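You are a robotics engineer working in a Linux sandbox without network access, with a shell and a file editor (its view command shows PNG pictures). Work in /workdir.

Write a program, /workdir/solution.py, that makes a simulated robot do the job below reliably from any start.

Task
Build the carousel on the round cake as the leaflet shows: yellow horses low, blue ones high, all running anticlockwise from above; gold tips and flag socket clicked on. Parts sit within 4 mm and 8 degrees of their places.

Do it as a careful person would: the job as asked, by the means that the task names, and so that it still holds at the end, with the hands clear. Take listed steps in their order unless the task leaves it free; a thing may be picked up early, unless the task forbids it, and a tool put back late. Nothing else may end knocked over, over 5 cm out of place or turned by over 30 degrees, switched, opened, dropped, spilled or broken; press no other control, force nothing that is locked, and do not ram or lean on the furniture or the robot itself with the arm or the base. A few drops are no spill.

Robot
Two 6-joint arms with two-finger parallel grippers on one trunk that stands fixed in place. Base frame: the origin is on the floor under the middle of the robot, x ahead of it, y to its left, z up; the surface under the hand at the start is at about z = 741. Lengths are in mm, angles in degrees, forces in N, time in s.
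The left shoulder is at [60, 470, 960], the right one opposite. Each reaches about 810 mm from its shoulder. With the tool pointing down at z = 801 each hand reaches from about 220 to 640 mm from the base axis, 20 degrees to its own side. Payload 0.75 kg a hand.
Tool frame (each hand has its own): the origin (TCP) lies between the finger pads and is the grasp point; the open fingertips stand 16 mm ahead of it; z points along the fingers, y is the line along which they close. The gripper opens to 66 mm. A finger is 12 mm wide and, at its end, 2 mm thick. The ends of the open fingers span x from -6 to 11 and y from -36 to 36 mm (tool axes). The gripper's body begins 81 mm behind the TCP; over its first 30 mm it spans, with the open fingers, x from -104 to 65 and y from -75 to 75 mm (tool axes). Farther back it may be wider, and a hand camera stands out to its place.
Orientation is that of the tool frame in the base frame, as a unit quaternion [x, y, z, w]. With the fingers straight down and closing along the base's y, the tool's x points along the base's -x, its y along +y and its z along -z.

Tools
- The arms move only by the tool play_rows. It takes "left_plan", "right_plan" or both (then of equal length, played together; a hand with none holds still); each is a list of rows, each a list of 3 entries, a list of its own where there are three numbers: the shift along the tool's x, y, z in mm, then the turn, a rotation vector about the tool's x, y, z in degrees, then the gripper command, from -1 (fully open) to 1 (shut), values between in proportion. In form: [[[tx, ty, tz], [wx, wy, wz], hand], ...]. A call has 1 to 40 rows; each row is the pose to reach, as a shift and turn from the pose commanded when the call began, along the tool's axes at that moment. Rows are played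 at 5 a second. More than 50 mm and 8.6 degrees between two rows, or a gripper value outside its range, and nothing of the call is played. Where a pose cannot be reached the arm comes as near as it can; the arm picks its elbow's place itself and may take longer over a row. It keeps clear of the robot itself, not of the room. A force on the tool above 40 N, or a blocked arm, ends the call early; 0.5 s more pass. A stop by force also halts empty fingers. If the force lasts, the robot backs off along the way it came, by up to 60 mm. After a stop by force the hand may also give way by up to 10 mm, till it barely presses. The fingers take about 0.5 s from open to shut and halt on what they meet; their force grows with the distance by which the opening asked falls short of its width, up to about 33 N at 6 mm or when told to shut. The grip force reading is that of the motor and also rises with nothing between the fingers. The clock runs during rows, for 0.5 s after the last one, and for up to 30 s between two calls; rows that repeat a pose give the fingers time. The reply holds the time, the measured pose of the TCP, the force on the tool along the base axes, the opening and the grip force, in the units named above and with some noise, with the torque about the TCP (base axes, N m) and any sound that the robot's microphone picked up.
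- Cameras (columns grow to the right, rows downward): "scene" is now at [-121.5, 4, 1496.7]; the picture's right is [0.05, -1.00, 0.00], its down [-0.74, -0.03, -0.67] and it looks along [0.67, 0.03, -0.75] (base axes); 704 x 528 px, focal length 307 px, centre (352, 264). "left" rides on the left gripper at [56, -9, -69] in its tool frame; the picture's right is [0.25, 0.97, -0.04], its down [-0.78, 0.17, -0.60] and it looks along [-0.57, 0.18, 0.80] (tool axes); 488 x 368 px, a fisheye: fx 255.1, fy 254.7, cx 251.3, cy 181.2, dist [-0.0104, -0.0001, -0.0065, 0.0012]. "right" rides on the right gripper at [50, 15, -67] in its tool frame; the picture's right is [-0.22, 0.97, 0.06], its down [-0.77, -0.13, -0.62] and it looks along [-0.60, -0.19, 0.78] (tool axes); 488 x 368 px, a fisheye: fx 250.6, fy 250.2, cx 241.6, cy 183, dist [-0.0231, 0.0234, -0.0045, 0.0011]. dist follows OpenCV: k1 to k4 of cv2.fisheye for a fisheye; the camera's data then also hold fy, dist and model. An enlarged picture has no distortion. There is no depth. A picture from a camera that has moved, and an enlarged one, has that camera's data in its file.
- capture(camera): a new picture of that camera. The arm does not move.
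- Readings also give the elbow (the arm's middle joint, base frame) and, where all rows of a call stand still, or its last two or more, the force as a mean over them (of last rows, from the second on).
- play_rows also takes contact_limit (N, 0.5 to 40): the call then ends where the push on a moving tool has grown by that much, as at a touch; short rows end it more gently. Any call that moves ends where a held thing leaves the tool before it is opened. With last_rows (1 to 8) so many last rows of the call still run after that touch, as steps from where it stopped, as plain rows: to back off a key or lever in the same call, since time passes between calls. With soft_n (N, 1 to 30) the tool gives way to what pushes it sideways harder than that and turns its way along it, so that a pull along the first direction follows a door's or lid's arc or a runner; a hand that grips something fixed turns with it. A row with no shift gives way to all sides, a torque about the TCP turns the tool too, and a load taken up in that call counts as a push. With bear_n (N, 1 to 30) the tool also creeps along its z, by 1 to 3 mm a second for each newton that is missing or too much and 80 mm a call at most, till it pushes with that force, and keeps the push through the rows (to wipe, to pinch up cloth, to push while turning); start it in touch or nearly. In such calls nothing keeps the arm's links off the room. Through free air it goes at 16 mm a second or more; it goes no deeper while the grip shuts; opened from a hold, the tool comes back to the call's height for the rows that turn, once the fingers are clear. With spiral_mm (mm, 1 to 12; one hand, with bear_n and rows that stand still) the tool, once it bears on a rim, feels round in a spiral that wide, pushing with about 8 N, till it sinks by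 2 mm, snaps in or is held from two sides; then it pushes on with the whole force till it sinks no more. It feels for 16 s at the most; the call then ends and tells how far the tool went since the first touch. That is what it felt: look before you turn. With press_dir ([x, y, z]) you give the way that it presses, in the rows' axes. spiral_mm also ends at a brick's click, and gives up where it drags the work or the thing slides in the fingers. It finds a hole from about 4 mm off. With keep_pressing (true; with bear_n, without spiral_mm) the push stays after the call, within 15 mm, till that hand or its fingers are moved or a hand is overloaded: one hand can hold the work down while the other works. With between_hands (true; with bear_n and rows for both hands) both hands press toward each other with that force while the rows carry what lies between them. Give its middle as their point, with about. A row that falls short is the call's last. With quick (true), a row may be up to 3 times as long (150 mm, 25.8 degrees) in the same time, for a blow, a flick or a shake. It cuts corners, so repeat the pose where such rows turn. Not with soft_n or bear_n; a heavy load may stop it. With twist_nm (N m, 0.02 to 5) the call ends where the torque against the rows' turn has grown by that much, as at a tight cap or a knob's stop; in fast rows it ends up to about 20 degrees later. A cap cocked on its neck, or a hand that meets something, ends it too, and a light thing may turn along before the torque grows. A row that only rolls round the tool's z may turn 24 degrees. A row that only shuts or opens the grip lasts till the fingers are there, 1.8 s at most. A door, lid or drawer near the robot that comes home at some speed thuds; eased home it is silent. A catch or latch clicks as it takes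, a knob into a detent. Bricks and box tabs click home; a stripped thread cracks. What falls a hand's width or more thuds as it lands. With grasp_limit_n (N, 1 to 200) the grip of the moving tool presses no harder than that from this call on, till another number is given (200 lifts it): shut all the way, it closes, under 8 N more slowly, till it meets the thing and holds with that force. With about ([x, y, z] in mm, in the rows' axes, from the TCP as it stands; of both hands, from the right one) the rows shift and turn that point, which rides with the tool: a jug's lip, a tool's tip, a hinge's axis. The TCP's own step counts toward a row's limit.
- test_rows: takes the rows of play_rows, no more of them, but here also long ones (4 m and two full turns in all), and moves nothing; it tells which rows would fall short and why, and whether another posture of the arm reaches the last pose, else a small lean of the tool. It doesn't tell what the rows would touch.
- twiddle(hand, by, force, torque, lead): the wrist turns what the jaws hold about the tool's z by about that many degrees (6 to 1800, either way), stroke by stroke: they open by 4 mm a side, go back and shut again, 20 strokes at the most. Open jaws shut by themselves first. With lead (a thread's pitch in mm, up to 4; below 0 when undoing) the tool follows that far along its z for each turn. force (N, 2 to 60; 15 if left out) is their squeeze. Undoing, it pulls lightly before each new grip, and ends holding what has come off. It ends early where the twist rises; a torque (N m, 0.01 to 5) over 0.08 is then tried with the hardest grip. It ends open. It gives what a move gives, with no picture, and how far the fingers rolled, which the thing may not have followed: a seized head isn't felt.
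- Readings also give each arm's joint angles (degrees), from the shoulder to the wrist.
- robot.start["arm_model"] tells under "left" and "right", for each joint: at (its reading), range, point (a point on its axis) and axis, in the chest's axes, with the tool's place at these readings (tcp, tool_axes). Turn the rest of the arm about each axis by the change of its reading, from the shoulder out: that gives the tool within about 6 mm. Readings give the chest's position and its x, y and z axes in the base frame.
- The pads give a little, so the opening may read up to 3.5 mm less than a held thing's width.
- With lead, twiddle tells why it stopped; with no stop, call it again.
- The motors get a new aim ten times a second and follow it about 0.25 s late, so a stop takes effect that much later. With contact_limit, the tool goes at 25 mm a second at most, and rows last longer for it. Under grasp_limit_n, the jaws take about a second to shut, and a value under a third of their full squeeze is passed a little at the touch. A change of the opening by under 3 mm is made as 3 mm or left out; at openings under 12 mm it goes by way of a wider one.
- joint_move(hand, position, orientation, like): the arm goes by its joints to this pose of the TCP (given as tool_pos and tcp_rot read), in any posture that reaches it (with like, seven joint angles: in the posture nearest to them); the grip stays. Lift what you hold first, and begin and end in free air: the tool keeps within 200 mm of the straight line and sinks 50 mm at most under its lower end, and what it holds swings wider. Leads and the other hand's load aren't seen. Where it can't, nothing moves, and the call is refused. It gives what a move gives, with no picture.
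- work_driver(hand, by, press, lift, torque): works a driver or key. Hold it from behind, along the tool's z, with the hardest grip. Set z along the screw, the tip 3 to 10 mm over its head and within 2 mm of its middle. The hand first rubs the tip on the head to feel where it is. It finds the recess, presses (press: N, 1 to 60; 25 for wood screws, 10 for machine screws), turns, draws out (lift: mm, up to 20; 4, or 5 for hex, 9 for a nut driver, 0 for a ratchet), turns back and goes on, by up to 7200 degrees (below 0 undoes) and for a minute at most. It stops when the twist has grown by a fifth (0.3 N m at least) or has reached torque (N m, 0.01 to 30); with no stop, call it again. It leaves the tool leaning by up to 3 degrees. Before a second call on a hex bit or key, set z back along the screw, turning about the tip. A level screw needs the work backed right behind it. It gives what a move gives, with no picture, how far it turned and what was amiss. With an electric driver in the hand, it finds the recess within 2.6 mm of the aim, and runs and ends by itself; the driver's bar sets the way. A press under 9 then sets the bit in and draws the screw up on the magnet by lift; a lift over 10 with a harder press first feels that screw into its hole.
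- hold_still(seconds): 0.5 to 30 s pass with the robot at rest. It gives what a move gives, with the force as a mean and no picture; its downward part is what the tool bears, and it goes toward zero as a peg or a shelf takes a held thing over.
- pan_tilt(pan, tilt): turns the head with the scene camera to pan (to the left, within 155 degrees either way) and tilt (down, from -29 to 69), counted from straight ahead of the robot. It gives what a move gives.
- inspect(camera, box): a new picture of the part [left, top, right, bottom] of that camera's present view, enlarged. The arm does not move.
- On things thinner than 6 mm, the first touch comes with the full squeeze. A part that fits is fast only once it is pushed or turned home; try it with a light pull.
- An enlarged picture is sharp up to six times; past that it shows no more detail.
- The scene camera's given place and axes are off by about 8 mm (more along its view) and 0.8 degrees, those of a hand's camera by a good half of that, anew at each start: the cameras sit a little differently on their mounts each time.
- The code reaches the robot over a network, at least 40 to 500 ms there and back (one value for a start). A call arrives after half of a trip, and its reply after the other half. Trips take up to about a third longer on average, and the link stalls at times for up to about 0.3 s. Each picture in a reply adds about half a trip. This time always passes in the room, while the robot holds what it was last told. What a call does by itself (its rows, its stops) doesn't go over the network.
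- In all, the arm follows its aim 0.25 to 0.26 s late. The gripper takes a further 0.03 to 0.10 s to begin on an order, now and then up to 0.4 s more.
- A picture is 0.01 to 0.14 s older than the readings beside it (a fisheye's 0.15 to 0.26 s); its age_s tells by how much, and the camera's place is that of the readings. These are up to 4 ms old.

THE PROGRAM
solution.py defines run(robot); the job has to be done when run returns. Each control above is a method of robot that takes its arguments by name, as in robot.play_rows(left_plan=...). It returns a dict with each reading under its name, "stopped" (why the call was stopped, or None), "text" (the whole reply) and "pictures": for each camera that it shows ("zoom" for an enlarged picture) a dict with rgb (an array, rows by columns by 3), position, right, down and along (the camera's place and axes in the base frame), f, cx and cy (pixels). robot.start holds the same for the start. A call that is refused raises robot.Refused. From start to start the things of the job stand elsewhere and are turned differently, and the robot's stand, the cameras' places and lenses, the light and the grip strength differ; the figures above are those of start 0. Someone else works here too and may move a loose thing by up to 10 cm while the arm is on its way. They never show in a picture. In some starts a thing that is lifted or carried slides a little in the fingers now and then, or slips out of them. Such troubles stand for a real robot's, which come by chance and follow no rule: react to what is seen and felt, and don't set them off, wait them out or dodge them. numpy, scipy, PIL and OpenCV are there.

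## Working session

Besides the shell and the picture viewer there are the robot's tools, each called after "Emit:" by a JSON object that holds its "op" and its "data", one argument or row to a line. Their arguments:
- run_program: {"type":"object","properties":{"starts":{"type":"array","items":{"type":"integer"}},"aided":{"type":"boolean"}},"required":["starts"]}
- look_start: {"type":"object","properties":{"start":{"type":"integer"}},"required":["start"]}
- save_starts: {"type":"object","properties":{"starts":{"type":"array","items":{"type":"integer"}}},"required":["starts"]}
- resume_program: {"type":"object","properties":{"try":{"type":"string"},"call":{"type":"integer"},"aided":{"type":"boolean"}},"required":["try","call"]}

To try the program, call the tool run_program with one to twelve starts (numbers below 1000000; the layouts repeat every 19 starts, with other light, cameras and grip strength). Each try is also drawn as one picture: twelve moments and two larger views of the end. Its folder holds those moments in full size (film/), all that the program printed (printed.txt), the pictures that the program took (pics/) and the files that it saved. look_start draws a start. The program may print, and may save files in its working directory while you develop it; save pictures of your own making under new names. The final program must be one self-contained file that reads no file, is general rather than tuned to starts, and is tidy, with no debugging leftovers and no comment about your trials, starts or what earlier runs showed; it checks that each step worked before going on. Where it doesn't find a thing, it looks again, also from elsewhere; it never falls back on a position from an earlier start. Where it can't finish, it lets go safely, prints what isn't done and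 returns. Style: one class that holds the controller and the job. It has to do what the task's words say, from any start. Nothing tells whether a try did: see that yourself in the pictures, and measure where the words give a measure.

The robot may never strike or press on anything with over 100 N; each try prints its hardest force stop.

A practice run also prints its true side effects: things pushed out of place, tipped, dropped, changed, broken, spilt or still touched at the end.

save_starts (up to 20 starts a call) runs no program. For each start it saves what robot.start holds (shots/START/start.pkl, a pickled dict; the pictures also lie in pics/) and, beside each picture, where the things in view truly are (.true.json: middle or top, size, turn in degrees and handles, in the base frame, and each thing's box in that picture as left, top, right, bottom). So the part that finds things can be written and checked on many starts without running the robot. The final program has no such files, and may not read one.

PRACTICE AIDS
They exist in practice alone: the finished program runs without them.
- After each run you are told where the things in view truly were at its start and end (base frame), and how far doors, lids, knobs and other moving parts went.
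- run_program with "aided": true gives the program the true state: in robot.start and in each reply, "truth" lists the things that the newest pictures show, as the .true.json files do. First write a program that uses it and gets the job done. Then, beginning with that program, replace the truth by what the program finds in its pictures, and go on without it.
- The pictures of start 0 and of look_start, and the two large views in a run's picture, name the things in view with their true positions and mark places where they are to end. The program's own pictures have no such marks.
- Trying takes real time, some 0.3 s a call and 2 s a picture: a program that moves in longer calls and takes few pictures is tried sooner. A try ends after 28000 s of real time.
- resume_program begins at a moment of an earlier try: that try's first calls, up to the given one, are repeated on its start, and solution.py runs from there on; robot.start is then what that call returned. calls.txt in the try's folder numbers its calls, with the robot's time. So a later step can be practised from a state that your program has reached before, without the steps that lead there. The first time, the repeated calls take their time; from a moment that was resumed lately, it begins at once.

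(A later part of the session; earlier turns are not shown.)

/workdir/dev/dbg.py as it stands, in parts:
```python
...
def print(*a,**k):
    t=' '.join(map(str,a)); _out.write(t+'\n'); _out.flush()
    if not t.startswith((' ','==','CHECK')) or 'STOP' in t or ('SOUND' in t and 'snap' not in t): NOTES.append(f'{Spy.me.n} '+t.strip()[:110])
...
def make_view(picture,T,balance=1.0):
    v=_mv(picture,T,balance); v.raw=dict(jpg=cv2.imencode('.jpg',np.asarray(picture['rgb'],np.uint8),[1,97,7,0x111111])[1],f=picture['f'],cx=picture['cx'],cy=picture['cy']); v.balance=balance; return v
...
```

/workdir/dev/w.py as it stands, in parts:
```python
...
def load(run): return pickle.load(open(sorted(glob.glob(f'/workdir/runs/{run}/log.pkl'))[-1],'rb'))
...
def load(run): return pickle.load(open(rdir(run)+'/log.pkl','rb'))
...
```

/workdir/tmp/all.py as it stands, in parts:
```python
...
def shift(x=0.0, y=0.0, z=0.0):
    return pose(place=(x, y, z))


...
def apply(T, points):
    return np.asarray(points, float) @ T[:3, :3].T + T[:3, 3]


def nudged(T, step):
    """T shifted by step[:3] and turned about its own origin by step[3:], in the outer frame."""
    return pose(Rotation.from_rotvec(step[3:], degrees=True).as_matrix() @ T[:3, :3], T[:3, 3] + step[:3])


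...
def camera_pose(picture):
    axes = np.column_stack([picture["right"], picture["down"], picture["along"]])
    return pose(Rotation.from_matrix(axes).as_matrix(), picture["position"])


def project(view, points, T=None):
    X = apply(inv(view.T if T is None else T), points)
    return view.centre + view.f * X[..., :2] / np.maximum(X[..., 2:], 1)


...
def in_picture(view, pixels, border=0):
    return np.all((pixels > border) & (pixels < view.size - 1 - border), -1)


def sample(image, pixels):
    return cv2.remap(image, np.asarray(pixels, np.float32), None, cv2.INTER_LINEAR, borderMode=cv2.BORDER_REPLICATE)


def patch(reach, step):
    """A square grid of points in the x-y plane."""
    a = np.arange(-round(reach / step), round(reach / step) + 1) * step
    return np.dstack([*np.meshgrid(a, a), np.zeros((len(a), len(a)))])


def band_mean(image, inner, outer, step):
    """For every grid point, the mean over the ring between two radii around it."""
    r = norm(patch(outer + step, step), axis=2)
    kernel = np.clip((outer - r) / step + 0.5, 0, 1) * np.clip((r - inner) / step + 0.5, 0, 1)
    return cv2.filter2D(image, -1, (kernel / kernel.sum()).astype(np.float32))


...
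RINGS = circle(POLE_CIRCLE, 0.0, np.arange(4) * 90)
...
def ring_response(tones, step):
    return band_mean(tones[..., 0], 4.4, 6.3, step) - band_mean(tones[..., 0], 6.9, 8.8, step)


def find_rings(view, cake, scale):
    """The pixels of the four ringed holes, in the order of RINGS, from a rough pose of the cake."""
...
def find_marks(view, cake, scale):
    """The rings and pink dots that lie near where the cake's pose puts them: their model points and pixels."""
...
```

```bash
cd /workdir; python -c "
from PIL import Image
import glob
fs=['006_scene','007_zoom','008_zoom','009_zoom','011_zoom','019_zoom']
ims=[Image.open(f'runs/028_start43/pics/{f}.png').convert('RGB') for f in fs]
print([i.size for i in ims])
M=Image.new('RGB',(3*560,2*420))
for k,i in enumerate(ims): M.paste(i.resize((560,420)),((k%3)*560,(k//3)*420))
M.save('tmp/a.png')"
```

```text
[(704, 528), (704, 528), (704, 528), (704, 528), (704, 528), (704, 528)]
```

View /workdir/tmp/a.png

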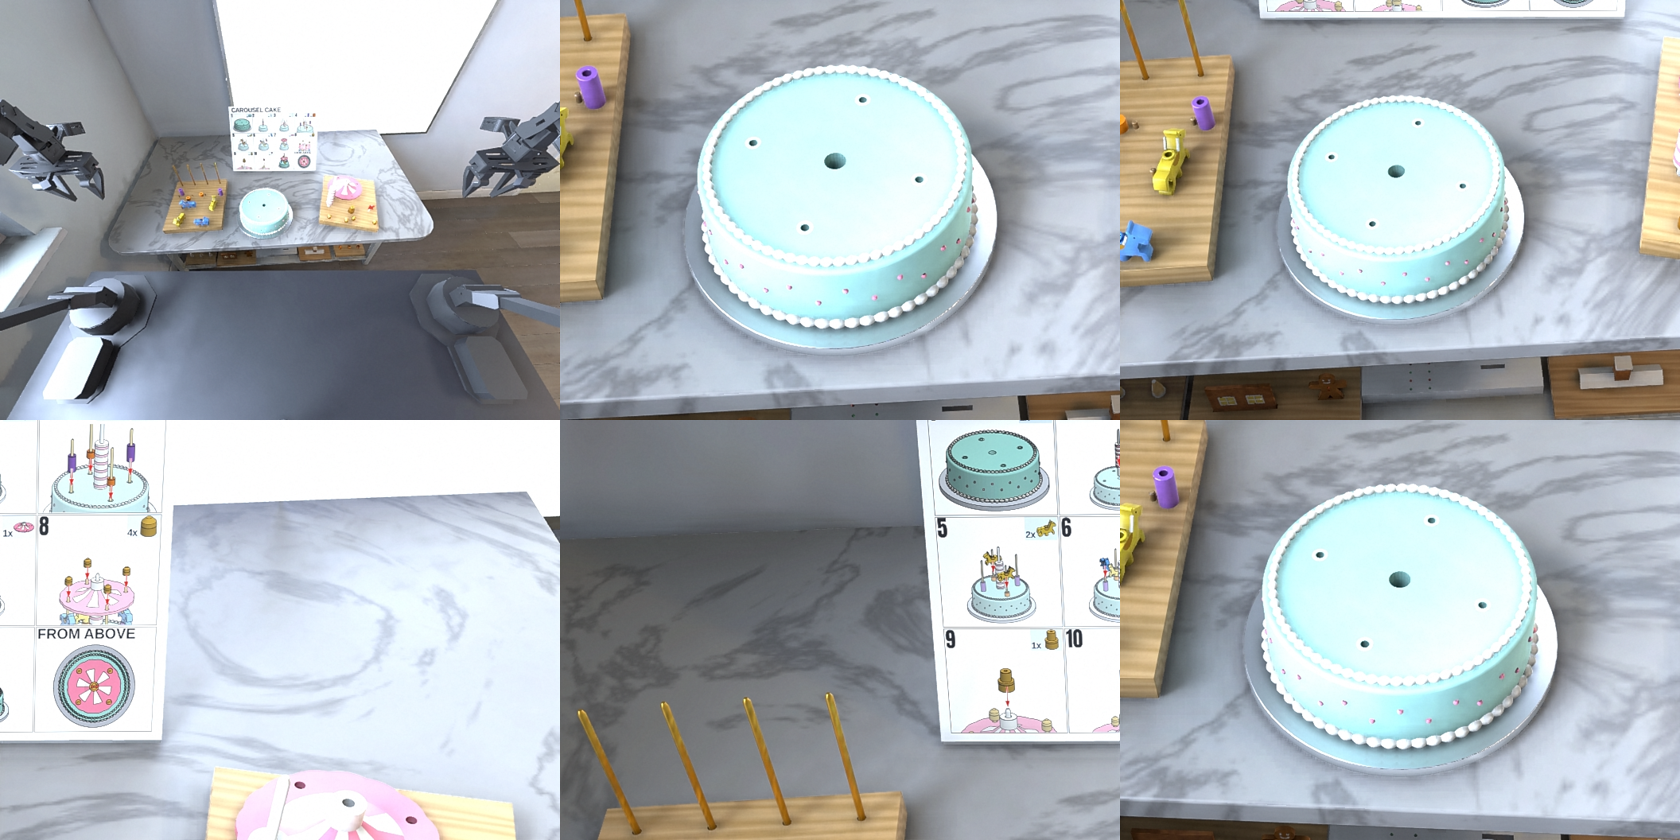

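```bash
cd /workdir/dev; cat dbg.py; cat > k1.py <<'E'
from w import *
import json
def P(f):
    j=json.load(open(f+'.json')); j['rgb']=np.array(Image.open(f+'.png').convert('RGB')); return j
d='/workdir/runs/028_start43/pics/'
w=P(d+'006_scene'); print({k:v for k,v in w.items() if k!='rgb'})
T=camera_pose(w); wide=make_view(w,T)
places = patch(330, 6) + [520, 0, 812]
green = -band_mean(sample(wide.tones[..., 0], project(wide, places)), -6, 95, 6)
peaks = green == ndimage.maximum_filter(green, 21)
place=places[peaks][np.argsort(-green[peaks])][0]; print(place)
for f in ('007_zoom','008_zoom'):
    v=make_view(P(d+f),T); cake=shift(*place); scale=1.02
    points,pixels=RINGS,find_rings(v,cake,scale); print(pixels)
    def misfit(step):
        return (project(v, apply(nudged(cake, step), points * scale)) - pixels).ravel()
    step = np.zeros(6)
    for again in (True, True, False):
        step = least_squares(lambda s: np.r_[misfit(s) * 3, s[3:5] / 4], step, loss="soft_l1").x
        print(step,len(points),norm(misfit(step).reshape(-1, 2), axis=1))
        if again:
            points, pixels = find_marks(v, nudged(cake, step), scale)
E
python k1.py
```

```text
# ======== development wrapper
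import pickle, time, traceback
np.set_printoptions(precision=2,suppress=True,linewidth=200)
LOG=[]
import builtins; _out=open('debug.txt','w'); NOTES=[]
def print(*a,**k):
    t=' '.join(map(str,a)); _out.write(t+'\n'); _out.flush()
    if not t.startswith((' ','==','CHECK')) or 'STOP' in t or ('SOUND' in t and 'snap' not in t): NOTES.append(f'{Spy.me.n} '+t.strip()[:110])
def keep(tag,**k):
    if tag=='fit': pickle.dump(k,open('fit_%04d.pkl'%k['n'],'ab'))
    else: LOG.append((tag,k))
def thing(r,name): return [t for t in r['truth'] if name in t['name']]
class Spy:
    def __init__(s,robot): s.r=robot; s.start=robot.start; s.Refused=robot.Refused; s.n=0; s.last=None; Spy.me=s
    def __getattr__(s,name):
        def f(**k):
            s.n+=1; r=getattr(s.r,name)(**k)
            if r.get('pictures'): s.last=r
            for ln in r['text'].splitlines():
                if any(w in ln.lower() for w in('sound','heard')): print('  SOUND',s.n,ln[:150])
            if r.get('stopped'): print('  STOP',s.n,r['stopped'])
            return r
        return f
def run(robot):
    try:
        if robot.start['t']>1: c=Carousel.__new__(Carousel); c.robot=Spy(robot)
        else: c=Carousel(Spy(robot))
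        experiment(c)
    except Exception: print(' '+traceback.format_exc()); print(traceback.format_exc().splitlines()[-1])
    finally: pickle.dump(LOG,open('log.pkl','wb')); open('notes.txt','w').write('\n'.join(NOTES)+'\n'); builtins.print(len(NOTES),'notes')
_mv=make_view
def make_view(picture,T,balance=1.0):
    v=_mv(picture,T,balance); v.raw=dict(jpg=cv2.imencode('.jpg',np.asarray(picture['rgb'],np.uint8),[1,97,7,0x111111])[1],f=picture['f'],cx=picture['cx'],cy=picture['cy']); v.balance=balance; return v
def pv(v): return (v.raw,v.T.copy(),v.balance)

_fo=fit_outlines
def fit_outlines(pairs,freedoms,others,**k):
    if not getattr(Spy,'log',0) or __import__('sys')._getframe(1).f_code.co_name!='observe': return _fo(pairs,freedoms,others,**k)
    vs={id(v):v for v,_ in pairs}; st=[(v,v.rgb,v.tones) for v in vs.values()]
    for v in vs.values(): v.rgb=v.tones=None
    keep('fit',n=Spy.me.n,blob=pickle.dumps((pairs,freedoms,others,k)))
    for v,a,b in st: v.rgb,v.tones=a,b
    return _fo(pairs,freedoms,others,**k)
def checkpoint(c,tag):
    pickle.dump({k:v for k,v in c.__dict__.items() if k!='robot'},open(f'state_{c.robot.n}.pkl','wb')); print('CHECKPOINT',tag,c.robot.n,c.reply['t'])
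def restore(c,run,n):
    c.__dict__.update(pickle.load(open(f'/workdir/runs/{run}/state_{n}.pkl','rb'))); c.robot.n=n; q=[a.T for a in c.arms]; c.take_readings(c.robot.start); print('replay differs',[norm(a.T[:3,3]-T[:3,3]).round(2) for a,T in zip(c.arms,q)])
def truth(c,name,near):
    t=thing(c.robot.last,name); t=t and min(t,key=lambda t:norm(np.array(t['centre'])-near)); return t and (t['centre'],t['tilt'],t['yaw'],t['foot_top_z'])
def mid(c,p): return apply(p.T,(c.skins[p.kind].min(0)+c.skins[p.kind].max(0))/2)
def lean(T): return np.degrees(T[:2,2])

_pl=Carousel.play
def _play(c,arm,commands,**o):
    q0,c0=arm.q,arm.command; r=_pl(c,arm,commands,**o)
    keep('play',n=c.robot.n,h=arm.hand,q0=q0,c0=c0,cmd=np.array(commands),q=arm.q,trim=arm.trim,fr=arm.friction,held=arm.held and arm.held.kind,by=traceback.extract_stack()[-2].name,F=c.reply[arm.hand+'_contact_force'],M=c.reply[arm.hand+'_ft_torque'],w=arm.opening,text=c.reply['text']); return r
Carousel.play=_play
def refresh(c):
    parts=c.parts; c.build_models(); c.parts=parts; old=c.seats; c.list_seats()
    for a,b in zip(old,c.seats): b.part=a.part
    for p in parts: p.pieces=c.shapes[p.kind]
def after(name):
    def deco(g):
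        f=getattr(Carousel,name)
        def w(c,*a,**k):
            t=time.process_time(); r=f(c,*a,**k); c._cpu=time.process_time()-t; g(c,r,*a,**k); return r
        setattr(Carousel,name,w)
    return deco
@after('observe')
def _(c,r,*a): c.qualities=r
@after('choose')
def _(c,r,seat): print('==',c.robot.n,seat.kind,r[1].arm.hand,'cost %.1f'%r[1].cost,'tilt',r[1].hold.tilt,'at',r[0].T[:3,3].round(),'cpu %.1f'%c._cpu)
@after('survey')
def _(c,r,*a):
    m={k:c.missing(k) for k in KIT if c.missing(k)}
    if m or c._cpu>8: print(' survey',c.robot.n,m,'cpu %.1f'%c._cpu)
@after('lose')
def _(c,r,p): print('lose',p.kind,p.T[:3,3].round(),traceback.extract_stack()[-3].name)
@after('spot')
def _(c,r,views,kind,lying):
    if c.lost or lying:
        for p in r: print('spot',kind,p.T[:3,3].round(),'up %.1f like %.2f q %.2f'%(p.T[2,2],p.likeness,p.quality))
@after('search')
def _(c,r,kind): print('search',kind,'missing',c.missing(kind),'cpu %.1f'%c._cpu)
@after('look_at_part')
def _(c,r,arm,p): print('  p',c.robot.n,p.T[:3,3].round(1),arm.bias.round(1),c.qualities.ravel().round(2))
@after('look_in_hand')
def _(c,r,arm): print(' took' if r else 'UNSEEN',c.robot.n,arm.opening,difference(arm.grasp@arm.hold.T@PAD,PAD).round(1),c.qualities.ravel().round(2))
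@after('look_at_joint')
def _(c,r,seat,reach): print('  j',c.robot.n,r.round(1),lean(reach.arm.held.T).round(1),c.qualities.ravel().round(1),difference(reach.arm.grasp@reach.arm.hold.T@PAD,PAD).round(1))
@after('press')
def _(c,r,arm): print('  press',c.robot.n,c.clicked,' '.join('%d,%d,%d@%.1f'%(*k['F'],tool_pose(arm.hand,k['q'])[2,3]%100) for t,k in LOG[-11:] if t=='play' and k['by']=='press'))
@after('check_seat')
def _(c,r,seat): p=seat.part; print('  end',c.robot.n,difference(p.T,seat.T).round(1),c.qualities.ravel().round(1),'truth' in c.robot.last and truth(c,p.kind.split()[-1],mid(c,p)))
@after('correct')
def _(c,r,seat): print('corrected',seat.kind)
@after('review')
def _(c,r):
    for s,q in zip([s for s in c.seats if s.part],c.qualities): print('BAD' if c.sits_badly(s) else '  rev',s.kind,difference(s.part.T,s.T).round(1),q.round(1))
@after('put_down')
def _(c,r,arm,T): print('  down',c.robot.n,arm.T[:3,3].round())
@after('prepare')
def _(c,r): Spy.log=1; checkpoint(c,'ready')
@after('fill')
def _(c,r,seat):
    if getattr(Spy,'cp',0)!=c.robot.n: Spy.cp=c.robot.n; checkpoint(c,seat.kind)
def judge(c):
    r=c.robot.inspect(camera='scene',box=[200,100,520,340]); T=r.get('truth',[]); C=[t for t in T if 'cake' in t['name']]
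    if not C: return
    C=C[0]; o=[]
    for t in T:
        d=np.array(t['centre'])-C['centre']
        if t is not C and norm(d[:2])<110: o.append('%s r%.0f a%.0f z%.0f t%d'%(t['name'].split()[-1][:4],norm(d[:2]),wrapped(bearing(d)-C['yaw']-45,90),d[2],t['tilt'])+(' y%.0f'%wrapped(t['yaw']-C['yaw']-45*('horse' in t['name']),90) if t['name'].split()[-1] in('horse','flag','canopy') else ''))
    print(' JUDGE',' | '.join(o))
{'position': [-123.3, -0.1, 1494.0], 'right': [-0.0007, -1.0, 0.0], 'down': [-0.7664, 0.0005, -0.6424], 'along': [0.6424, -0.0004, -0.7664], 'f': 278.8, 'cx': 352.0, 'cy': 264.0, 'age_s': 0.041}
[436.  60. 812.]
NoneTraceback (most recent call last):
  File "/workdir/dev/k1.py", line 19, in <module>
    step = least_squares(lambda s: np.r_[misfit(s) * 3, s[3:5] / 4], step, loss="soft_l1").x
           ~~~~~~~~~~~~~^^^^^^^^^^^^^^^^^^^^^^^^^^^^^^^^^^^^^^^^^^^^^^^^^^^^^^^^^^^^^^^^^^
    return func(*args, **kwargs)
    vector_fun = VectorFunction(
        fun_wrapped,
    ...<6 lines>...
        workers=workers
    )
    self._update_fun()
    ~~~~~~~~~~~~~~~~^^
    self.f = self.fun_wrapped(xp_copy(self.x))
             ~~~~~~~~~~~~~~~~^^^^^^^^^^^^^^^^^
    return np.atleast_1d(self.fun(x))
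                         ~~~~~~~~^^^
    return self.f(x, *self.args, **self.kwargs)
           ~~~~~~^^^^^^^^^^^^^^^^^^^^^^^^^^^^^^
  File "/workdir/dev/k1.py", line 19, in <lambda>
    step = least_squares(lambda s: np.r_[misfit(s) * 3, s[3:5] / 4], step, loss="soft_l1").x
                                         ~~~~~~^^^
  File "/workdir/dev/k1.py", line 16, in misfit
    return (project(v, apply(nudged(cake, step), points * scale)) - pixels).ravel()
            ~~~~~~~~~~~~~~~~~~~~~~~~~~~~~~~~~~~~~~~~~~~~~~~~~~~~~~^~~~~~~~
TypeError: unsupported operand type(s) for -: 'float' and 'NoneType'
```

```bash
cd /workdir/dev; cat > k1.py <<'E'
from w import *
import json
def P(f):
    j=json.load(open(f+'.json')); j['rgb']=np.array(Image.open(f+'.png').convert('RGB')); return j
ims=[]
for run in ('028_start43','028_start42','028_start44','028_start45','028_start47','028_start48'):
    d=f'/workdir/runs/{run}/pics/'
    w=P(d+'006_scene'); T=camera_pose(w); wide=make_view(w,T)
    places = patch(330, 6) + [520, 0, 812]
    green = -band_mean(sample(wide.tones[..., 0], project(wide, places)), -6, 95, 6)
    peaks = green == ndimage.maximum_filter(green, 21)
    place=places[peaks][np.argsort(-green[peaks])][0]
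    view=make_view(P(d+'007_zoom'),T); cake=shift(*place); scale=1.02
    grid = patch(170, 1)
    pixels = project(view, apply(cake, grid * scale))
    tones = sample(view.tones, pixels)
    dark = band_mean(tones[..., 2], 4.4, 8, 1) - band_mean(tones[..., 2], -1, 2.5, 1)
    around = band_mean(tones[..., 0], 8, 16, 1)
    mint = np.clip((np.median(around) - around) / (np.median(around) - np.percentile(around, 5)), 0, 1)
    rr=ring_response(tones, 1)
    rings = np.minimum(rr + 0.03, 0.4 * dark) * mint * in_picture(view, pixels)
    rows, columns = np.nonzero((rings == ndimage.maximum_filter(rings, 15)) & (rings > 0.015))
    s = np.argsort(-rings[rows, columns])[:7]
    print(run, view.rgb[int(pixels[170,190][1]),int(pixels[170,190][0])])
    print(np.c_[grid[rows,columns][s][:,:2],np.array([x[rows,columns][s] for x in (rings,rr,dark,mint)]).T*100].round())
E
python k1.py
```

```text
028_start43 [228.34 258.75 258.79]
[[  54.   64.   14.   11.   81.   99.]
 [-100.   30.    9.    6.   25.  100.]
 [-104.   11.    9.    6.   24.  100.]
 [  97.  -13.    9.   10.   75.   74.]
 [-103.   20.    9.    6.   26.  100.]
 [-104.   -8.    9.    6.   24.  100.]
 [-103.  -17.    9.    6.   26.  100.]]
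028_start42 [67.19 85.59 85.58]
[[-14.  45.  16.  14. 110.  97.]
 [ 70.  24.  16.  13. 105. 100.]
 [-35. -38.  16.  13. 116.  97.]
 [ 49. -59.  15.  12.  88.  98.]
 [-13.  71.   6.   5.  20.  78.]
 [-64.  31.   6.   4.  18.  85.]
 [-70.  15.   6.   4.  19.  84.]]
028_start44 [35.42 56.93 50.04]
[[ 72.  22.  16.  13.  83. 100.]
 [ -7.  50.  15.  12.  86. 100.]
 [ 45. -59.  15.  12.  72.  98.]
 [-35. -32.  14.  11.  80.  97.]
 [-61. -40.   6.   5.  20.  80.]
 [-65. -32.   6.   4.  18.  80.]
 [-11.  74.   6.   4.  19.  77.]]
028_start45 [33.87 57.75 51.14]
[[ 57.  46.  21.  18. 105. 100.]
 [-30.  33.  20.  17. 115. 100.]
 [ 69. -41.  19.  16.  94.  99.]
 [-17. -54.  19.  16.  95.  97.]
 [-70. -17.   8.   6.  24.  84.]
 [-64. -41.   7.   6.  24.  84.]
 [-69. -25.   7.   6.  24.  84.]]
028_start47 [77.65 93.23 96.45]
[[ 25.  61.  17.  14. 101. 100.]
 [-46.   7.  16.  13. 106. 100.]
 [  7. -63.  16.  13. 113.  99.]
 [ 78. -10.  15.  13. 106.  97.]
 [-70. -35.   6.   4.  20.  86.]
 [-35.  69.   6.   4.  19.  84.]
 [-63. -50.   6.   4.  23.  84.]]Traceback (most recent call last):
  File "/workdir/dev/k1.py", line 8, in <module>
    w=P(d+'006_scene'); T=camera_pose(w); wide=make_view(w,T)
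  File "/workdir/dev/k1.py", line 4, in P
    j=json.load(open(f+'.json')); j['rgb']=np.array(Image.open(f+'.png').convert('RGB')); return j
                ~~~~^^^^^^^^^^^
FileNotFoundError: [Errno 2] No such file or directory: '/workdir/runs/028_start48/pics/006_scene.json'
```

```bash
cd /workdir; cat src/p_plan.py src/q_work.py | head -330
```

```text
    # ------------------------------------------------------------ planning

    def height(self, kind):
        return 2 * self.middles[kind][2]

    def list_seats(self):
        """The places of all parts in the leaflet's order; each rests on or in the guide."""
        def seat(kind, guide, T, z, entry):
            return Record(kind=kind, guide=guide, T=T @ shift(z=z), entry=entry - z, part=None)

        def hole(T, *pieces):
            return Record(part=Record(T=T, pieces=resized(pieces, self.scale)))

        centre = self.cake.T
        spots = [centre @ turn("z", 90 * k) @ shift(POLE_CIRCLE * self.scale) @ turn("z", 90) for k in range(4)]
        spots.sort(key=lambda T: -norm(T[:3, 3] - SHOULDER["left"]))
        # The flag points 45 degrees clockwise of a blue horse; either pair may be blue, so it is laid toward the right arm.
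        toward = [pose(T[:3, :3], centre[:3, 3]) @ turn("z", -90) for T in spots]
        first = max((0, 1), key=lambda k: abs((toward[k] @ turn("z", -45))[:3, 0] @ (centre[:3, 3] - SHOULDER["right"])))
        blue, to_blue = (first, 3 - first), toward[first]
        pole_top = self.height("pole") - HOLE_DEPTH * self.scale
        pin_top = self.height("column") - HOLE_DEPTH * self.scale
        level = CANOPY_LEVEL * self.scale
        column = seat("column", hole(centre, bore(7.95, 0)), centre, -HOLE_DEPTH * self.scale, 0)
        poles = [seat("pole", hole(T, bore(3.15, 0), bore(5.8, 0, "white")), T, -HOLE_DEPTH * self.scale, 0) for T in spots]
        spacers = [seat("tall spacer" if k in blue else "short spacer", poles[k], spots[k], 0, pole_top) for k in range(4)]
        horses = [seat("blue horse" if k in blue else "yellow horse", poles[k], spots[k], self.height(spacers[k].kind), pole_top)
                  for k in sorted(range(4), key=blue.count)]
        canopy = seat("canopy", column, to_blue, level, pin_top)
        tips = [seat("tip", pole, T, pole_top - TIP_DEPTH * self.scale, pole_top) for pole, T in zip(poles, spots)]
        socket = seat("socket", column, centre, level + self.height("canopy"), pin_top)
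        top = level + self.height("canopy") + self.height("socket")
        flag = seat("flag", socket, to_blue @ turn("z", -45), top - FLAG_DEPTH * self.scale, top)
        self.seats = [column, *poles, *spacers, *horses, canopy, *tips, socket, flag]

    def ease(self, arm, T, hold, site):
        """The cost of having the open hand at the pose T: the less room, the more."""
        room = joint_room(joints_for(arm.hand, T)) if T[2, 2] < 0.1 and abs(T[2, 1]) < 0.3 else -1
        if room < 0:
            return np.inf
        palm = clearance(site.maps.palm, apply(T, arm.palm_skin))
        if palm < 4.5:
            return np.inf
        fingers = clearance(site.maps.fingers, apply(T, np.r_[self.finger_points(hold.width), self.finger_points(hold.width + 10)]))
        room = min(room, joint_room(joints_for(arm.hand, shift(z=site.rise) @ T)))
        if fingers < 1.5 or room < 0:
            return np.inf
        return 5 / fingers + 12 / palm + 10 / (room + 3)

    def maps(self, *touched):
        return Record(palm=self.space(), fingers=self.space(touched, True))

    def site_of_part(self, part, maps=None):
        """A site is where a hand takes or leaves a part: in any of the poses, coming down from so far above."""
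        return Record(poses=alike_poses(part.kind, part.T, self.height(part.kind)), rise=HOVER, drops=(0,),
                      maps=maps or self.maps(part), mark=self.middle(part), blind_cost=4)

    def site_of_seat(self, seat):
        """What slides freely into its seat may be let go early; what is pressed has to be seen well."""
        poses = alike_poses(seat.kind, seat.T, 0) + [seat.T @ turn("z", 180)] * (seat.kind == "flag")
        drops = np.arange(0, seat.entry - 12, 6) if seat.kind.split()[-1] in ("pole", "spacer", "horse") else (0,)
        return Record(poses=poses, rise=seat.entry + 15, drops=drops, maps=self.maps(seat.guide.part),
                      mark=self.top_of(seat.guide.part), blind_cost=20 if seat.kind in CLICKED else 7)

    def is_blind(self, arm, T, site):
        """Whether something hides the site's mark from the hand's camera, on the way down to the pose T."""
        eye = (shift(z=site.rise - 15) @ T @ arm.mount)[:3, 3]
        return clearance(site.maps.fingers, np.linspace(site.mark, eye, 30)[6:]) < 3

    def best_reach(self, arm, hold, site):
        """The cheapest of a site's poses for this hold: its cost, the pose, and how far above it the hand has to stop."""
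        best = Record(arm=arm, hold=hold, cost=np.inf)
        for T in site.poses:
            if self.ease(arm, shift(z=site.drops[-1]) @ T @ hold.T, hold, site) < best.cost:
                for drop in site.drops:
                    cost = drop / 10 + (drop / 40) ** 3
                    if cost > best.cost:
                        break
                    cost += self.ease(arm, shift(z=drop) @ T @ hold.T, hold, site)
                    blind = cost < best.cost and self.is_blind(arm, T @ hold.T, site)
                    if cost + blind * site.blind_cost < best.cost:
                        best.cost, best.T, best.drop, best.blind = cost + blind * site.blind_cost, T, drop, blind
        best.cost += hold.cost / 2
        return best

    def reaches(self, kind, site):
        """For each arm and each hold, the best way to reach a part at the site."""
        return [self.best_reach(arm, hold, site) for arm in self.arms for hold in self.holds[kind]]

    def costs(self, kind, sites):
        return np.array([[reach.cost for reach in self.reaches(kind, site)] for site in sites])

    def free_spots(self, part):
        """Roomy level spots on the boards and on the table between them, rather those that both arms reach.

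        Spots along the edges of the boards are added, since there a hand can come in low."""
        heights = height_map(without(self.parts, part) + self.pegs + self.lost[-3:], self.ground)
        corners = np.concatenate([cells_of(apply(board.T, board.pieces[0].points)) for board in self.boards])
        between = cv2.fillConvexPoly(np.zeros(MAP_SIZE, np.uint8), cv2.convexHull(np.int32(corners[:, ::-1])), 1)
        level = (heights < np.minimum(self.floor, self.levels[-1]) + 0.5) & (ndimage.morphological_gradient(heights, 3) < 0.5)
        room = ndimage.distance_transform_edt(level) * CELL * between
        places = np.moveaxis(np.indices(MAP_SIZE), 0, -1) * CELL + MAP_CORNER
        far = np.max([norm(places - shoulder[:2], axis=2) for shoulder in SHOULDER.values()], 0)
        merit = (np.minimum(room, 25 if is_round(part.kind) else 45) + 60 - far / 25) * (room > 14)
        spots = []
        while len(spots) < 8 and merit.max() > 0:
            cell = np.unravel_index(merit.argmax(), merit.shape)
            spots.append(np.r_[places[cell], self.floor[cell]])
            merit[norm(places - places[cell], axis=2) < 70] = 0
        rim = (BOARD_SHAPE[0].points.max(0) * self.scale - [15, 15, 0]) * np.clip(circle(1.5, 0, range(0, 360, 30)), -1, 1)
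        edges = np.concatenate([apply(board.T, rim) for board in self.boards])
        return spots + [spot for spot in edges if room[tuple(cells_of(spot))] > 10 and self.height(part.kind) < 38]

    def stages(self, part, at_seat):
        """Sites at which a part can be put down for another hold, each with the cost of the way on to the seat.

        at_seat holds each hold's cost at the seat; the same with such stops on the way is given too."""
        maps, sites = self.maps(part), []
        rests = self.rests(part.kind, False, 20)
        if not rests or not is_upright(part.T):
            rests += self.rests(part.kind, True, 45)
        for spot, rest in product(self.free_spots(part), rests):
            T = shift(*spot - apply(rest, self.middles[part.kind]) * [1, 1, 0]) @ rest
            points = apply(T, self.skins[part.kind]) + 0.5 * UP
            under = self.ground[tuple(cells_of(points + 4 * unit(points - spot)).T)]
            if np.ptp(under) < 1 and clearance(maps.fingers, points) >= 6:
                sites.append(self.site_of_part(self.new_part(part.kind, T), maps))
        if not sites:
            return [], at_seat
        costs, onward = self.costs(part.kind, sites), at_seat
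        for _ in range(3):
            from_sites = (costs + onward).min(1) + 10
            onward = np.minimum(at_seat, (costs + from_sites[:, None]).min(0))
        for site, cost in zip(sites, from_sites):
            site.onward = cost
        return sites, onward

    def choose(self, seat):
        """The loose part for a seat and the way to take it, such that its fellows suit the other seats."""
        parts = self.loose(seat.kind)
        require(parts, f"no {seat.kind} was found")
        seats = [other for other in self.seats if other.kind == seat.kind and not other.part][:len(parts)]
        takes = [self.reaches(seat.kind, self.site_of_part(part)) for part in parts]
        at_parts = np.array([[reach.cost for reach in row] for row in takes])
        at_seats = self.costs(seat.kind, map(self.site_of_seat, seats))
        k = linear_sum_assignment(np.minimum((at_seats[:, None] + at_parts).min(2), 60))[1][0]
        totals = at_parts[k] + at_seats[0]
        if totals.min() > 16:
            k = k if at_parts[k].min() < np.inf else at_parts.min(1).argmin()
            totals = at_parts[k] + self.stages(parts[k], at_seats[0])[1]
        require(totals.min() < np.inf, f"no hand can bring the {seat.kind} to its place")
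        return parts[k], takes[k][totals.argmin()]

    def lookout(self, arm, target, radius, tool_poses=(), dip=22):
        """The posture from which a hand sees round the target best, past the other hand at these poses.

        After a setback the choice is varied. Gives None if there is no such posture."""
        worker, maps, chance = self.other(arm), self.space(), np.random.default_rng(self.setbacks)
        worker_postures = [joints_for(worker.hand, T) for T in tool_poses] + [worker.q]
        blockers = [part for part in self.parts if part is not worker.held and norm((part.T[:3, 3] - target)[:2]) > radius + 4]
        blockers += [Record(T=T, pieces=self.hand_body(worker).pieces) for T in tool_poses[:1]]
        points = target + np.concatenate([circle(radius, z, range(0, 360, 60)) for z in (-4, 2, 8)])
        options = []
        for swing, slope, distance in product(range(-60, 61, 15), (12, 22, 32, 44, 56), radius + np.array([150, 190, 240, 300])):
            azimuth = bearing(target - SHOULDER[arm.hand]) + swing
            T = self.looking(arm, target, azimuth, slope, distance)
            q = joints_for(arm.hand, T)
            if joint_room(q) > 2:
                cost = abs(swing) / 150 + abs(slope - dip) / 40 + distance / 150 + min(self.setbacks, 3) * chance.random()
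                cost += sum(4 * np.cos(np.radians(azimuth - bearing(target - (W @ worker.mount)[:3, 3]))) ** 4 for W in tool_poses[:1])
                options.append(Record(cost=cost, T=T, q=q))
        best = Record(cost=np.inf, q=None)
        for option in sorted(options, key=lambda option: option.cost):
            if (option.cost < best.cost and clearance(maps, apply(option.T, np.r_[arm.palm_skin, self.finger_points(66)])) > 10
                    and all(self.gap_between_arms(arm, option.q, q) > ARM_GAP for q in worker_postures)):
                option.cost += 8 * hidden((option.T @ arm.mount)[:3, 3], points, blockers).mean()
                best = min(best, option, key=lambda choice: choice.cost)
        return best.q

    # ------------------------------------------------------------ taking a part and putting it down

    def settle(self, arm, T, tolerance):
        """Steps toward the pose T, which is that of the held part if there is one, until it is near enough."""
        grasp = arm.grasp if arm.held else np.eye(4)
        for _ in range(5):
            self.step(arm, T @ inv(grasp))
            if norm(difference(T, arm.T @ grasp)[:3] / tolerance) < 1:
                break

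    def carry_to(self, arm, T, **options):
        self.step(arm, T @ inv(arm.grasp), **options)

    def in_hand(self, arm, slack):
        """How the held part may be off between the pads."""
        return freedom([arm.held], arm.T @ PAD, (1.2 * slack, 0.4, 1.2 * slack), (1.2, 2.5 * slack, 1.2))

    def look_at_part(self, arm, part):
        """Measures a part from close by, and makes sure that no other pose explains the picture better."""
        quality = self.observe([arm], [part], [self.looseness(part)], self.points_of(part), 10)[0, 0]
        if quality < 0.7 and not part.seated:
            self.parts = without(self.parts, part)
            rivals = self.spot([self.shoot(arm, self.points_of(part), 70)], part.kind, True)
            rivals = [rival for rival in rivals if rival.quality > quality + 0.1]
            if quality < 0.55 or any(is_upright(rival.T) != is_upright(part.T) for rival in rivals):
                self.lose(part)
                self.parts += rivals
                raise RuntimeError(f"the {part.kind} is not where it was seen")
            self.parts.append(part)

    def look_in_hand(self, arm):
        """Measures how the part sits between the pads; False if it cannot be made out."""
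        part, grasp = arm.held, arm.grasp
        for slack in (1, 3, 7):
            if self.observe([arm], [part], [self.in_hand(arm, slack)], self.points_of(part), 8 * slack)[0, 0] > 0.55:
                return True
            arm.grasp, part.T = grasp, arm.T @ grasp
        return False

    def grip(self, part, reach):
        """Comes down on the part, looking twice, and closes the fingers on it."""
        arm, hold, part.T = reach.arm, reach.hold, reach.T
        arm.hold = self.last_hold = hold
        self.open_to(arm, max(50, hold.width + 10))
        self.travel(arm, self.reading_for(arm, shift(z=HOVER) @ part.T @ hold.T))
        self.look_at_part(arm, part)
        self.open_to(arm, hold.width + 10)
        self.step(arm, shift(z=25) @ part.T @ hold.T)
        self.step(arm, shift(z=6) @ part.T @ hold.T)
        self.look_at_part(arm, part)
        self.settle(arm, part.T @ hold.T, (1.2, 1.2, 1.5))
        self.open_to(arm, 0, grasp_limit_n=SQUEEZE.get(part.kind, 22))
        if arm.opening < 1 or abs(arm.opening + 1.6 - hold.width) > max(3, hold.width / 8):
            self.open_to(arm, hold.width + 10)
            raise RuntimeError(f"the fingers did not close on the {part.kind}")
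        arm.held, arm.grasp = part, inv(arm.T) @ part.T
        arm.grasp[1, 3] -= (arm.grasp @ hold.T @ PAD)[1, 3]

    def take(self, part, reach):
        self.grip(part, reach)
        part.mouth, part.mishaps = None, 0
        self.step(reach.arm, shift(z=HOVER) @ reach.arm.T, learn=False)

    def let_go(self, arm):
        arm.held = None
        self.open_to(arm, arm.hold.width + 10)
        self.withdraw(arm)

    def present_hold(self, arm):
        """The hold as it was planned or, if the part has slid far in the fingers, as it is."""
        slide = difference(arm.grasp @ arm.hold.T @ PAD, PAD)
        if norm(slide / [4, 4, 4, 6, 6, 6]) < 1:
            return arm.hold
        return Record(T=inv(arm.grasp), width=arm.hold.width, cost=0)

    def put_down(self, arm, at_seat):
        """Sets the held part down on a free spot, if possible on one from which it can go on to its seat."""
        part, hold, best = arm.held, self.present_hold(arm), Record(cost=np.inf)
        for site in self.stages(part, at_seat)[0]:
            site.drops = (0, 4, 10, 20)
            reach = self.best_reach(arm, hold, site)
            reach.cost += min(site.onward, 200) + getattr(reach, "drop", 0)
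            best = min(best, reach, key=lambda choice: choice.cost)
        require(best.cost < np.inf, f"there is no free spot for the {part.kind}")
        T = shift(z=best.drop) @ best.T
        self.travel(arm, self.reading_for(arm, shift(z=30) @ T @ inv(arm.grasp)))
        self.look_in_hand(arm)
        self.carry_to(arm, shift(z=8) @ T)
        self.carry_to(arm, shift(z=-1.5) @ T, learn=False, stride=3)
        part.T = shift(*(part.T - T)[:2, 3]) @ best.T
        self.let_go(arm)

    # ------------------------------------------------------------ fitting a part

    def top_of(self, part):
        return apply(part.T, UP * max(piece.points[:, 2].max() for piece in part.pieces))

    def sway(self, seat, slack):
        """How a seat's guide may be off. The canopy hides the column's top, so that stays as it was last seen."""
        guide, scope = seat.guide.part, 0.15 if seat.kind == "canopy" else 1
        tall = self.top_of(guide)[2] > self.cake.T[2, 3] + 20
        lean, lift = (1.0, slack ** 2) if tall else (0.2, 1)
        return freedom([guide], shift(*guide.T[:2, 3], self.cake.T[2, 3] - 15),
                       0.4 * scope * np.array([1, 1, lift]), (lean * scope, lean * scope, 0))

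    def look_at_joint(self, seat, reach):
        """Measures the held part and its guide. Gives the part's foot as seen from the guide's top."""
        arm, part, guide = reach.arm, reach.arm.held, seat.guide.part
        eyes = [arm, self.other(arm)] + [None] * (reach.blind or seat.kind in ("column", "pole", "canopy"))
        for slack in (1, 3):
            points = np.r_[[self.top_of(guide) - 10 * UP], self.points_of(part)[self.skins[part.kind][:, 2] < 55]]
            qualities = self.observe(eyes, [part, guide], [self.in_hand(arm, slack), self.sway(seat, slack)], points, 10 * slack)
            if qualities[0].max() > 0.55 and (qualities[1].max() > 0.55 or part.T[2, 3] < self.top_of(guide)[2]):
                return part.T[:3, 3] - self.top_of(guide)
        raise RuntimeError(f"the {part.kind} could not be made out over its place")

    def over(self, seat, reach, gap):
        """The pose of the held part with its foot so far above its guide's top: upright, as far as the arm allows."""
        arm, upright = reach.arm, pose(reach.T[:3, :3], self.top_of(seat.guide.part) + gap * UP)
        as_planned = difference(upright @ reach.hold.T, upright @ inv(arm.grasp)) * [0, 0, 0, 1, 1, 1]
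        leaning = [nudged(upright, as_planned * share) for share in np.linspace(0, 1, 5)]
        return next((T for T in leaning if joint_room(joints_for(arm.hand, T @ inv(arm.grasp))) > 0), leaning[-1])

    def near_over(self, seat, reach, gap):
        """Like over, but a slight lean is left as it is, since turning the hand unsettles the arm."""
        goal = self.over(seat, reach, gap)
        lean = difference(reach.arm.held.T, goal) * [0, 0, 0, 1, 1, 1]
        allowed = 2 if self.height(seat.kind) < 38 else 0.6
        return nudged(goal, lean * allowed / max(norm(lean), allowed))

    def engage(self, seat, reach):
        """Lines the part up with its guide and lowers it until it has entered; a tight fit only has to be centred.

        After two misses it tries a little to the side."""
        arm, misses, waits, lowered = reach.arm, 0, 0, False
        while misses < 6 and waits < 10:
            aim = circle(1.3 * (misses > 1), 0, 90 * misses)
            offset = self.look_at_joint(seat, reach) - aim
            aside, gap = norm(offset[:2]), offset[2]
            if seat.kind in CLICKED and (self.clicked or aside < 4 and gap < -1.5 or lowered and aside < 1.3):
                return
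            if aside < 2 and gap < -3.2 or aside < 4.5 and gap < -4.5:
                return
            if lowered and (gap > -1.5 or aside > 2):
                self.carry_to(arm, self.near_over(seat, reach, 8), learn=False)
                misses, waits, lowered = misses + 1, 0, False
                continue
            lowered = lowered or aside < 0.7 + 0.07 * waits and gap < 7.5
            if lowered:
                self.carry_to(arm, shift(*aim) @ self.near_over(seat, reach, -6.5), learn=False, stride=3)
```

```bash
cd /workdir; cat src/p_plan.py src/q_work.py | tail -n +331
```

```text
            else:
                self.settle(arm, shift(*aim) @ self.near_over(seat, reach, 4.5), (0.7, 0.7, 5))
            waits += 1
        raise RuntimeError(f"the {seat.kind} would not go in")

    def lower(self, arm, start, end):
        """Slides the held part down its guide, a stretch at a time, as long as it follows."""
        for share in np.linspace(0, 1, int(abs(start - end)[2, 3] / 25) + 2)[1:]:
            goal = nudged(start, difference(end, start) * share)
            self.carry_to(arm, goal, learn=False, stride=4)
            require((arm.held.T - goal)[2, 3] < 8, f"the {arm.held.kind} stuck on its way down")

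    def thread_canopy(self, seat, reach):
        """Brings the canopy's holes over the tops of the poles, however these lean, and lowers it on to them."""
        arm, tops = reach.arm, np.array([self.top_of(other.part) for other in self.seats if other.kind == "pole"])
        level = pose(reach.T[:3, :3], [*reach.T[:2, 3], tops[:, 2].mean()])

        def placed(x):
            return nudged(level, np.r_[x[:2], 0, 0, 0, x[2]])

        best = least_squares(lambda x: np.r_[cdist(tops, apply(placed(x), RINGS * self.scale)).min(1) ** 2, x[:2]], np.zeros(3)).x
        self.lower(arm, arm.held.T, shift(z=8) @ placed(best))
        for change in [(0, 0, 0), (0, 0, 1.5), (0, 0, -1.5), *circle(1.5, 0, range(0, 360, 90))]:
            goal = placed(best + change)
            self.look_at_joint(seat, reach)
            self.settle(arm, shift(z=4) @ goal, (1, 1, 3))
            self.carry_to(arm, shift(z=-8) @ goal, learn=False, stride=3)
            self.look_at_joint(seat, reach)
            if (arm.held.T - level)[2, 3] < -4:
                return shift(z=-8) @ goal
            self.carry_to(arm, shift(z=8) @ goal, learn=False)
        raise RuntimeError("the canopy would not go on to the poles")

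    def watch(self, arm, target, radius, tool_poses=()):
        """Takes a free hand to where it sees the target."""
        post = self.lookout(arm, target, radius, tool_poses)
        if post is None or self.route(arm, post) is None:
            self.clear_hands()
            post = self.lookout(arm, target, radius, tool_poses)
        require(post is not None, f"the {arm.hand} hand found no place to look from")
        self.open_to(arm, 66)
        self.travel(arm, post)

    def insert(self, seat, reach, end):
        arm, self.clicked = reach.arm, False
        self.engage(seat, reach)
        if seat.kind in CLICKED:
            self.press(arm)
            require(self.clicked or self.look_at_joint(seat, reach)[2] < -1.5, f"the {seat.kind} did not click on")
        else:
            self.lower(arm, self.thread_canopy(seat, reach) if seat.kind == "canopy" else self.over(seat, reach, -6.5), end)

    def fit(self, seat, reach):
        """Brings the held part to its seat while the other hand watches."""
        arm, part, mark = reach.arm, reach.arm.held, self.top_of(seat.guide.part)
        end = shift(z=reach.drop + 1) @ reach.T
        stops = [T @ inv(arm.grasp) for T in (self.over(seat, reach, 4), self.over(seat, reach, 50), end)]
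        self.watch(self.other(arm), *((mark - 50 * UP, 90) if seat.kind == "canopy" else (mark, 8)), stops)
        self.travel(arm, self.reading_for(arm, self.over(seat, reach, 15) @ inv(arm.grasp)))
        try:
            self.insert(seat, reach, end)
        except RuntimeError:
            if arm.held:
                raise
            self.parts.append(self.lost.pop())  # What slips out here may well have dropped into its seat.
        part.T = seat.T = reach.T
        part.seated, seat.part, seat.checked = True, part, False
        self.let_go(arm)

    # ------------------------------------------------------------ checking

    def check_seat(self, seat):
        """Measures a part that was just fitted, if need be from other places. If it is not there, the seat is empty."""
        part = seat.part
        for slack in (1, 2, 6):
            part.T = seat.T
            eyes = self.arms + [None] * (slack > 1)
            if self.observe(eyes, [part], [self.looseness(part, slack)], self.points_of(part), 8 * slack).max() > 0.6:
                seat.checked = True
                return
            if slack == 1:
                self.clear_hands()
                for arm in self.arms:
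                    self.watch(arm, self.middle(part), 15)
        seat.part = None
        self.lose(part)
        raise RuntimeError(f"the {seat.kind} is not in its place")

    def review(self):
        """Measures all that stands on the cake, with the head and the free hands."""
        parts = [seat.part for seat in self.seats if seat.part]
        eyes = [arm for arm in self.arms if not arm.held]
        for arm in eyes:
            self.watch(arm, self.cake.T[:3, 3] + 40 * UP, 110)
        self.observe([*eyes, None], parts, [self.looseness(part) for part in parts], np.concatenate(list(map(self.points_of, parts))), 5)
        self.clear_hands()

    def sits_badly(self, seat):
        error = difference(seat.part.T, seat.T)
        return error[2] > 4.5 or not is_round(seat.kind) and abs(error[5]) > 5.5

    def correct(self, seat):
        """Takes hold of a part that sits badly, and presses it home or turns it right."""
        part, right = seat.part, seat.T @ inv(seat.part.T)
        site = self.site_of_part(part, self.maps(part, seat.guide.part))
        reaches = [reach for reach in self.reaches(seat.kind, site)
                   if reach.cost < np.inf and self.ease(reach.arm, right @ reach.T @ reach.hold.T, reach.hold, site) < np.inf]
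        require(reaches, f"no hand can set the {seat.kind} right")
        reach = min(reaches, key=lambda choice: choice.cost)
        self.grip(part, reach)
        self.clicked, seat.checked = False, False
        try:
            if seat.kind in CLICKED:
                self.press(reach.arm)
            else:
                self.carry_to(reach.arm, shift(z=1) @ right @ reach.T, learn=False, stride=3)
        finally:
            self.let_go(reach.arm)

    # ------------------------------------------------------------ the job

    def advance(self, seat):
        """Takes a part and fits it, or puts it down where it can be taken in a better way."""
        if not any(arm.held for arm in self.arms):
            self.survey()
            if self.missing(seat.kind):
                self.search(seat.kind)
            self.take(*self.choose(seat))
        arm = next(arm for arm in self.arms if arm.held)
        seen, site = self.look_in_hand(arm), self.site_of_seat(seat)
        reach = self.best_reach(arm, self.present_hold(arm), site)
        patience = 2 * seen + 1 if self.rests(seat.kind, False, 90) else 4 * seen + 1
        if reach.cost < np.inf and arm.held.mishaps < patience:
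            arm.held.mishaps += 1
            self.fit(seat, reach)
        else:
            self.put_down(arm, self.costs(seat.kind, [site])[0])

    def fill(self, seat):
        """Works on a seat until its part is seen to sit well. A part that stays a little off is left so."""
        self.setbacks = corrections = 0
        for _ in range(24):
            try:
                if seat.part and not seat.checked:
                    self.check_seat(seat)
                if seat.part and (corrections == 3 or not self.sits_badly(seat)):
                    return
                self.clear_hands()
                self.follow_cake()
                if seat.part:
                    corrections += 1
                    self.correct(seat)
                    continue
                if seat.kind == "canopy" and self.setbacks:
                    self.review()
                self.advance(seat)
            except (RuntimeError, self.robot.Refused) as trouble:
                print(f"{seat.kind}: {trouble}")
                self.setbacks += 1
                self.last_hold.cost += 2
                if self.setbacks == 9:
                    break
        raise RuntimeError(f"the {seat.kind} could not be fitted")

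    def inspect_and_mend(self):
        """Looks over what has been built, and sets right what has been knocked out of true."""
        for self.setbacks in range(3):
            try:
                self.clear_hands()
                self.follow_cake()
                self.review()
                break
            except (RuntimeError, self.robot.Refused) as trouble:
                print(f"review: {trouble}")
        for seat in self.seats:
            if seat.part:
                self.fill(seat)

    def prepare(self):
        self.calibrate()
        self.build_models()
        self.find_boards()
        self.list_seats()

    def assemble(self):
        for seat in self.seats:
            if seat.kind == "canopy" and not seat.part:
                self.inspect_and_mend()
            self.fill(seat)
        self.inspect_and_mend()

    def leave(self):
        """Puts down what is still held and takes the hands away."""
        for _ in range(3):
            try:
                self.clear_hands()
                for arm in self.arms:
                    if arm.held:
                        self.put_down(arm, 0)
                        self.clear_hands()
                return
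            except (RuntimeError, self.robot.Refused) as trouble:
                print(f"leaving: {trouble}")

    def build(self):
        try:
            self.prepare()
            self.assemble()
        except (RuntimeError, self.robot.Refused) as trouble:
            print(f"Giving up: {trouble}.")
        if not self.seats:
            print("Not done: nothing has been built.")
            return
        self.leave()
        faults = [f"a {seat.kind} {'sits badly' if seat.part else 'is not fitted'}"
                  for seat in self.seats if not seat.part or self.sits_badly(seat)]
        print(f"Not done: {'; '.join(faults)}." if faults else "The carousel is built.")
```

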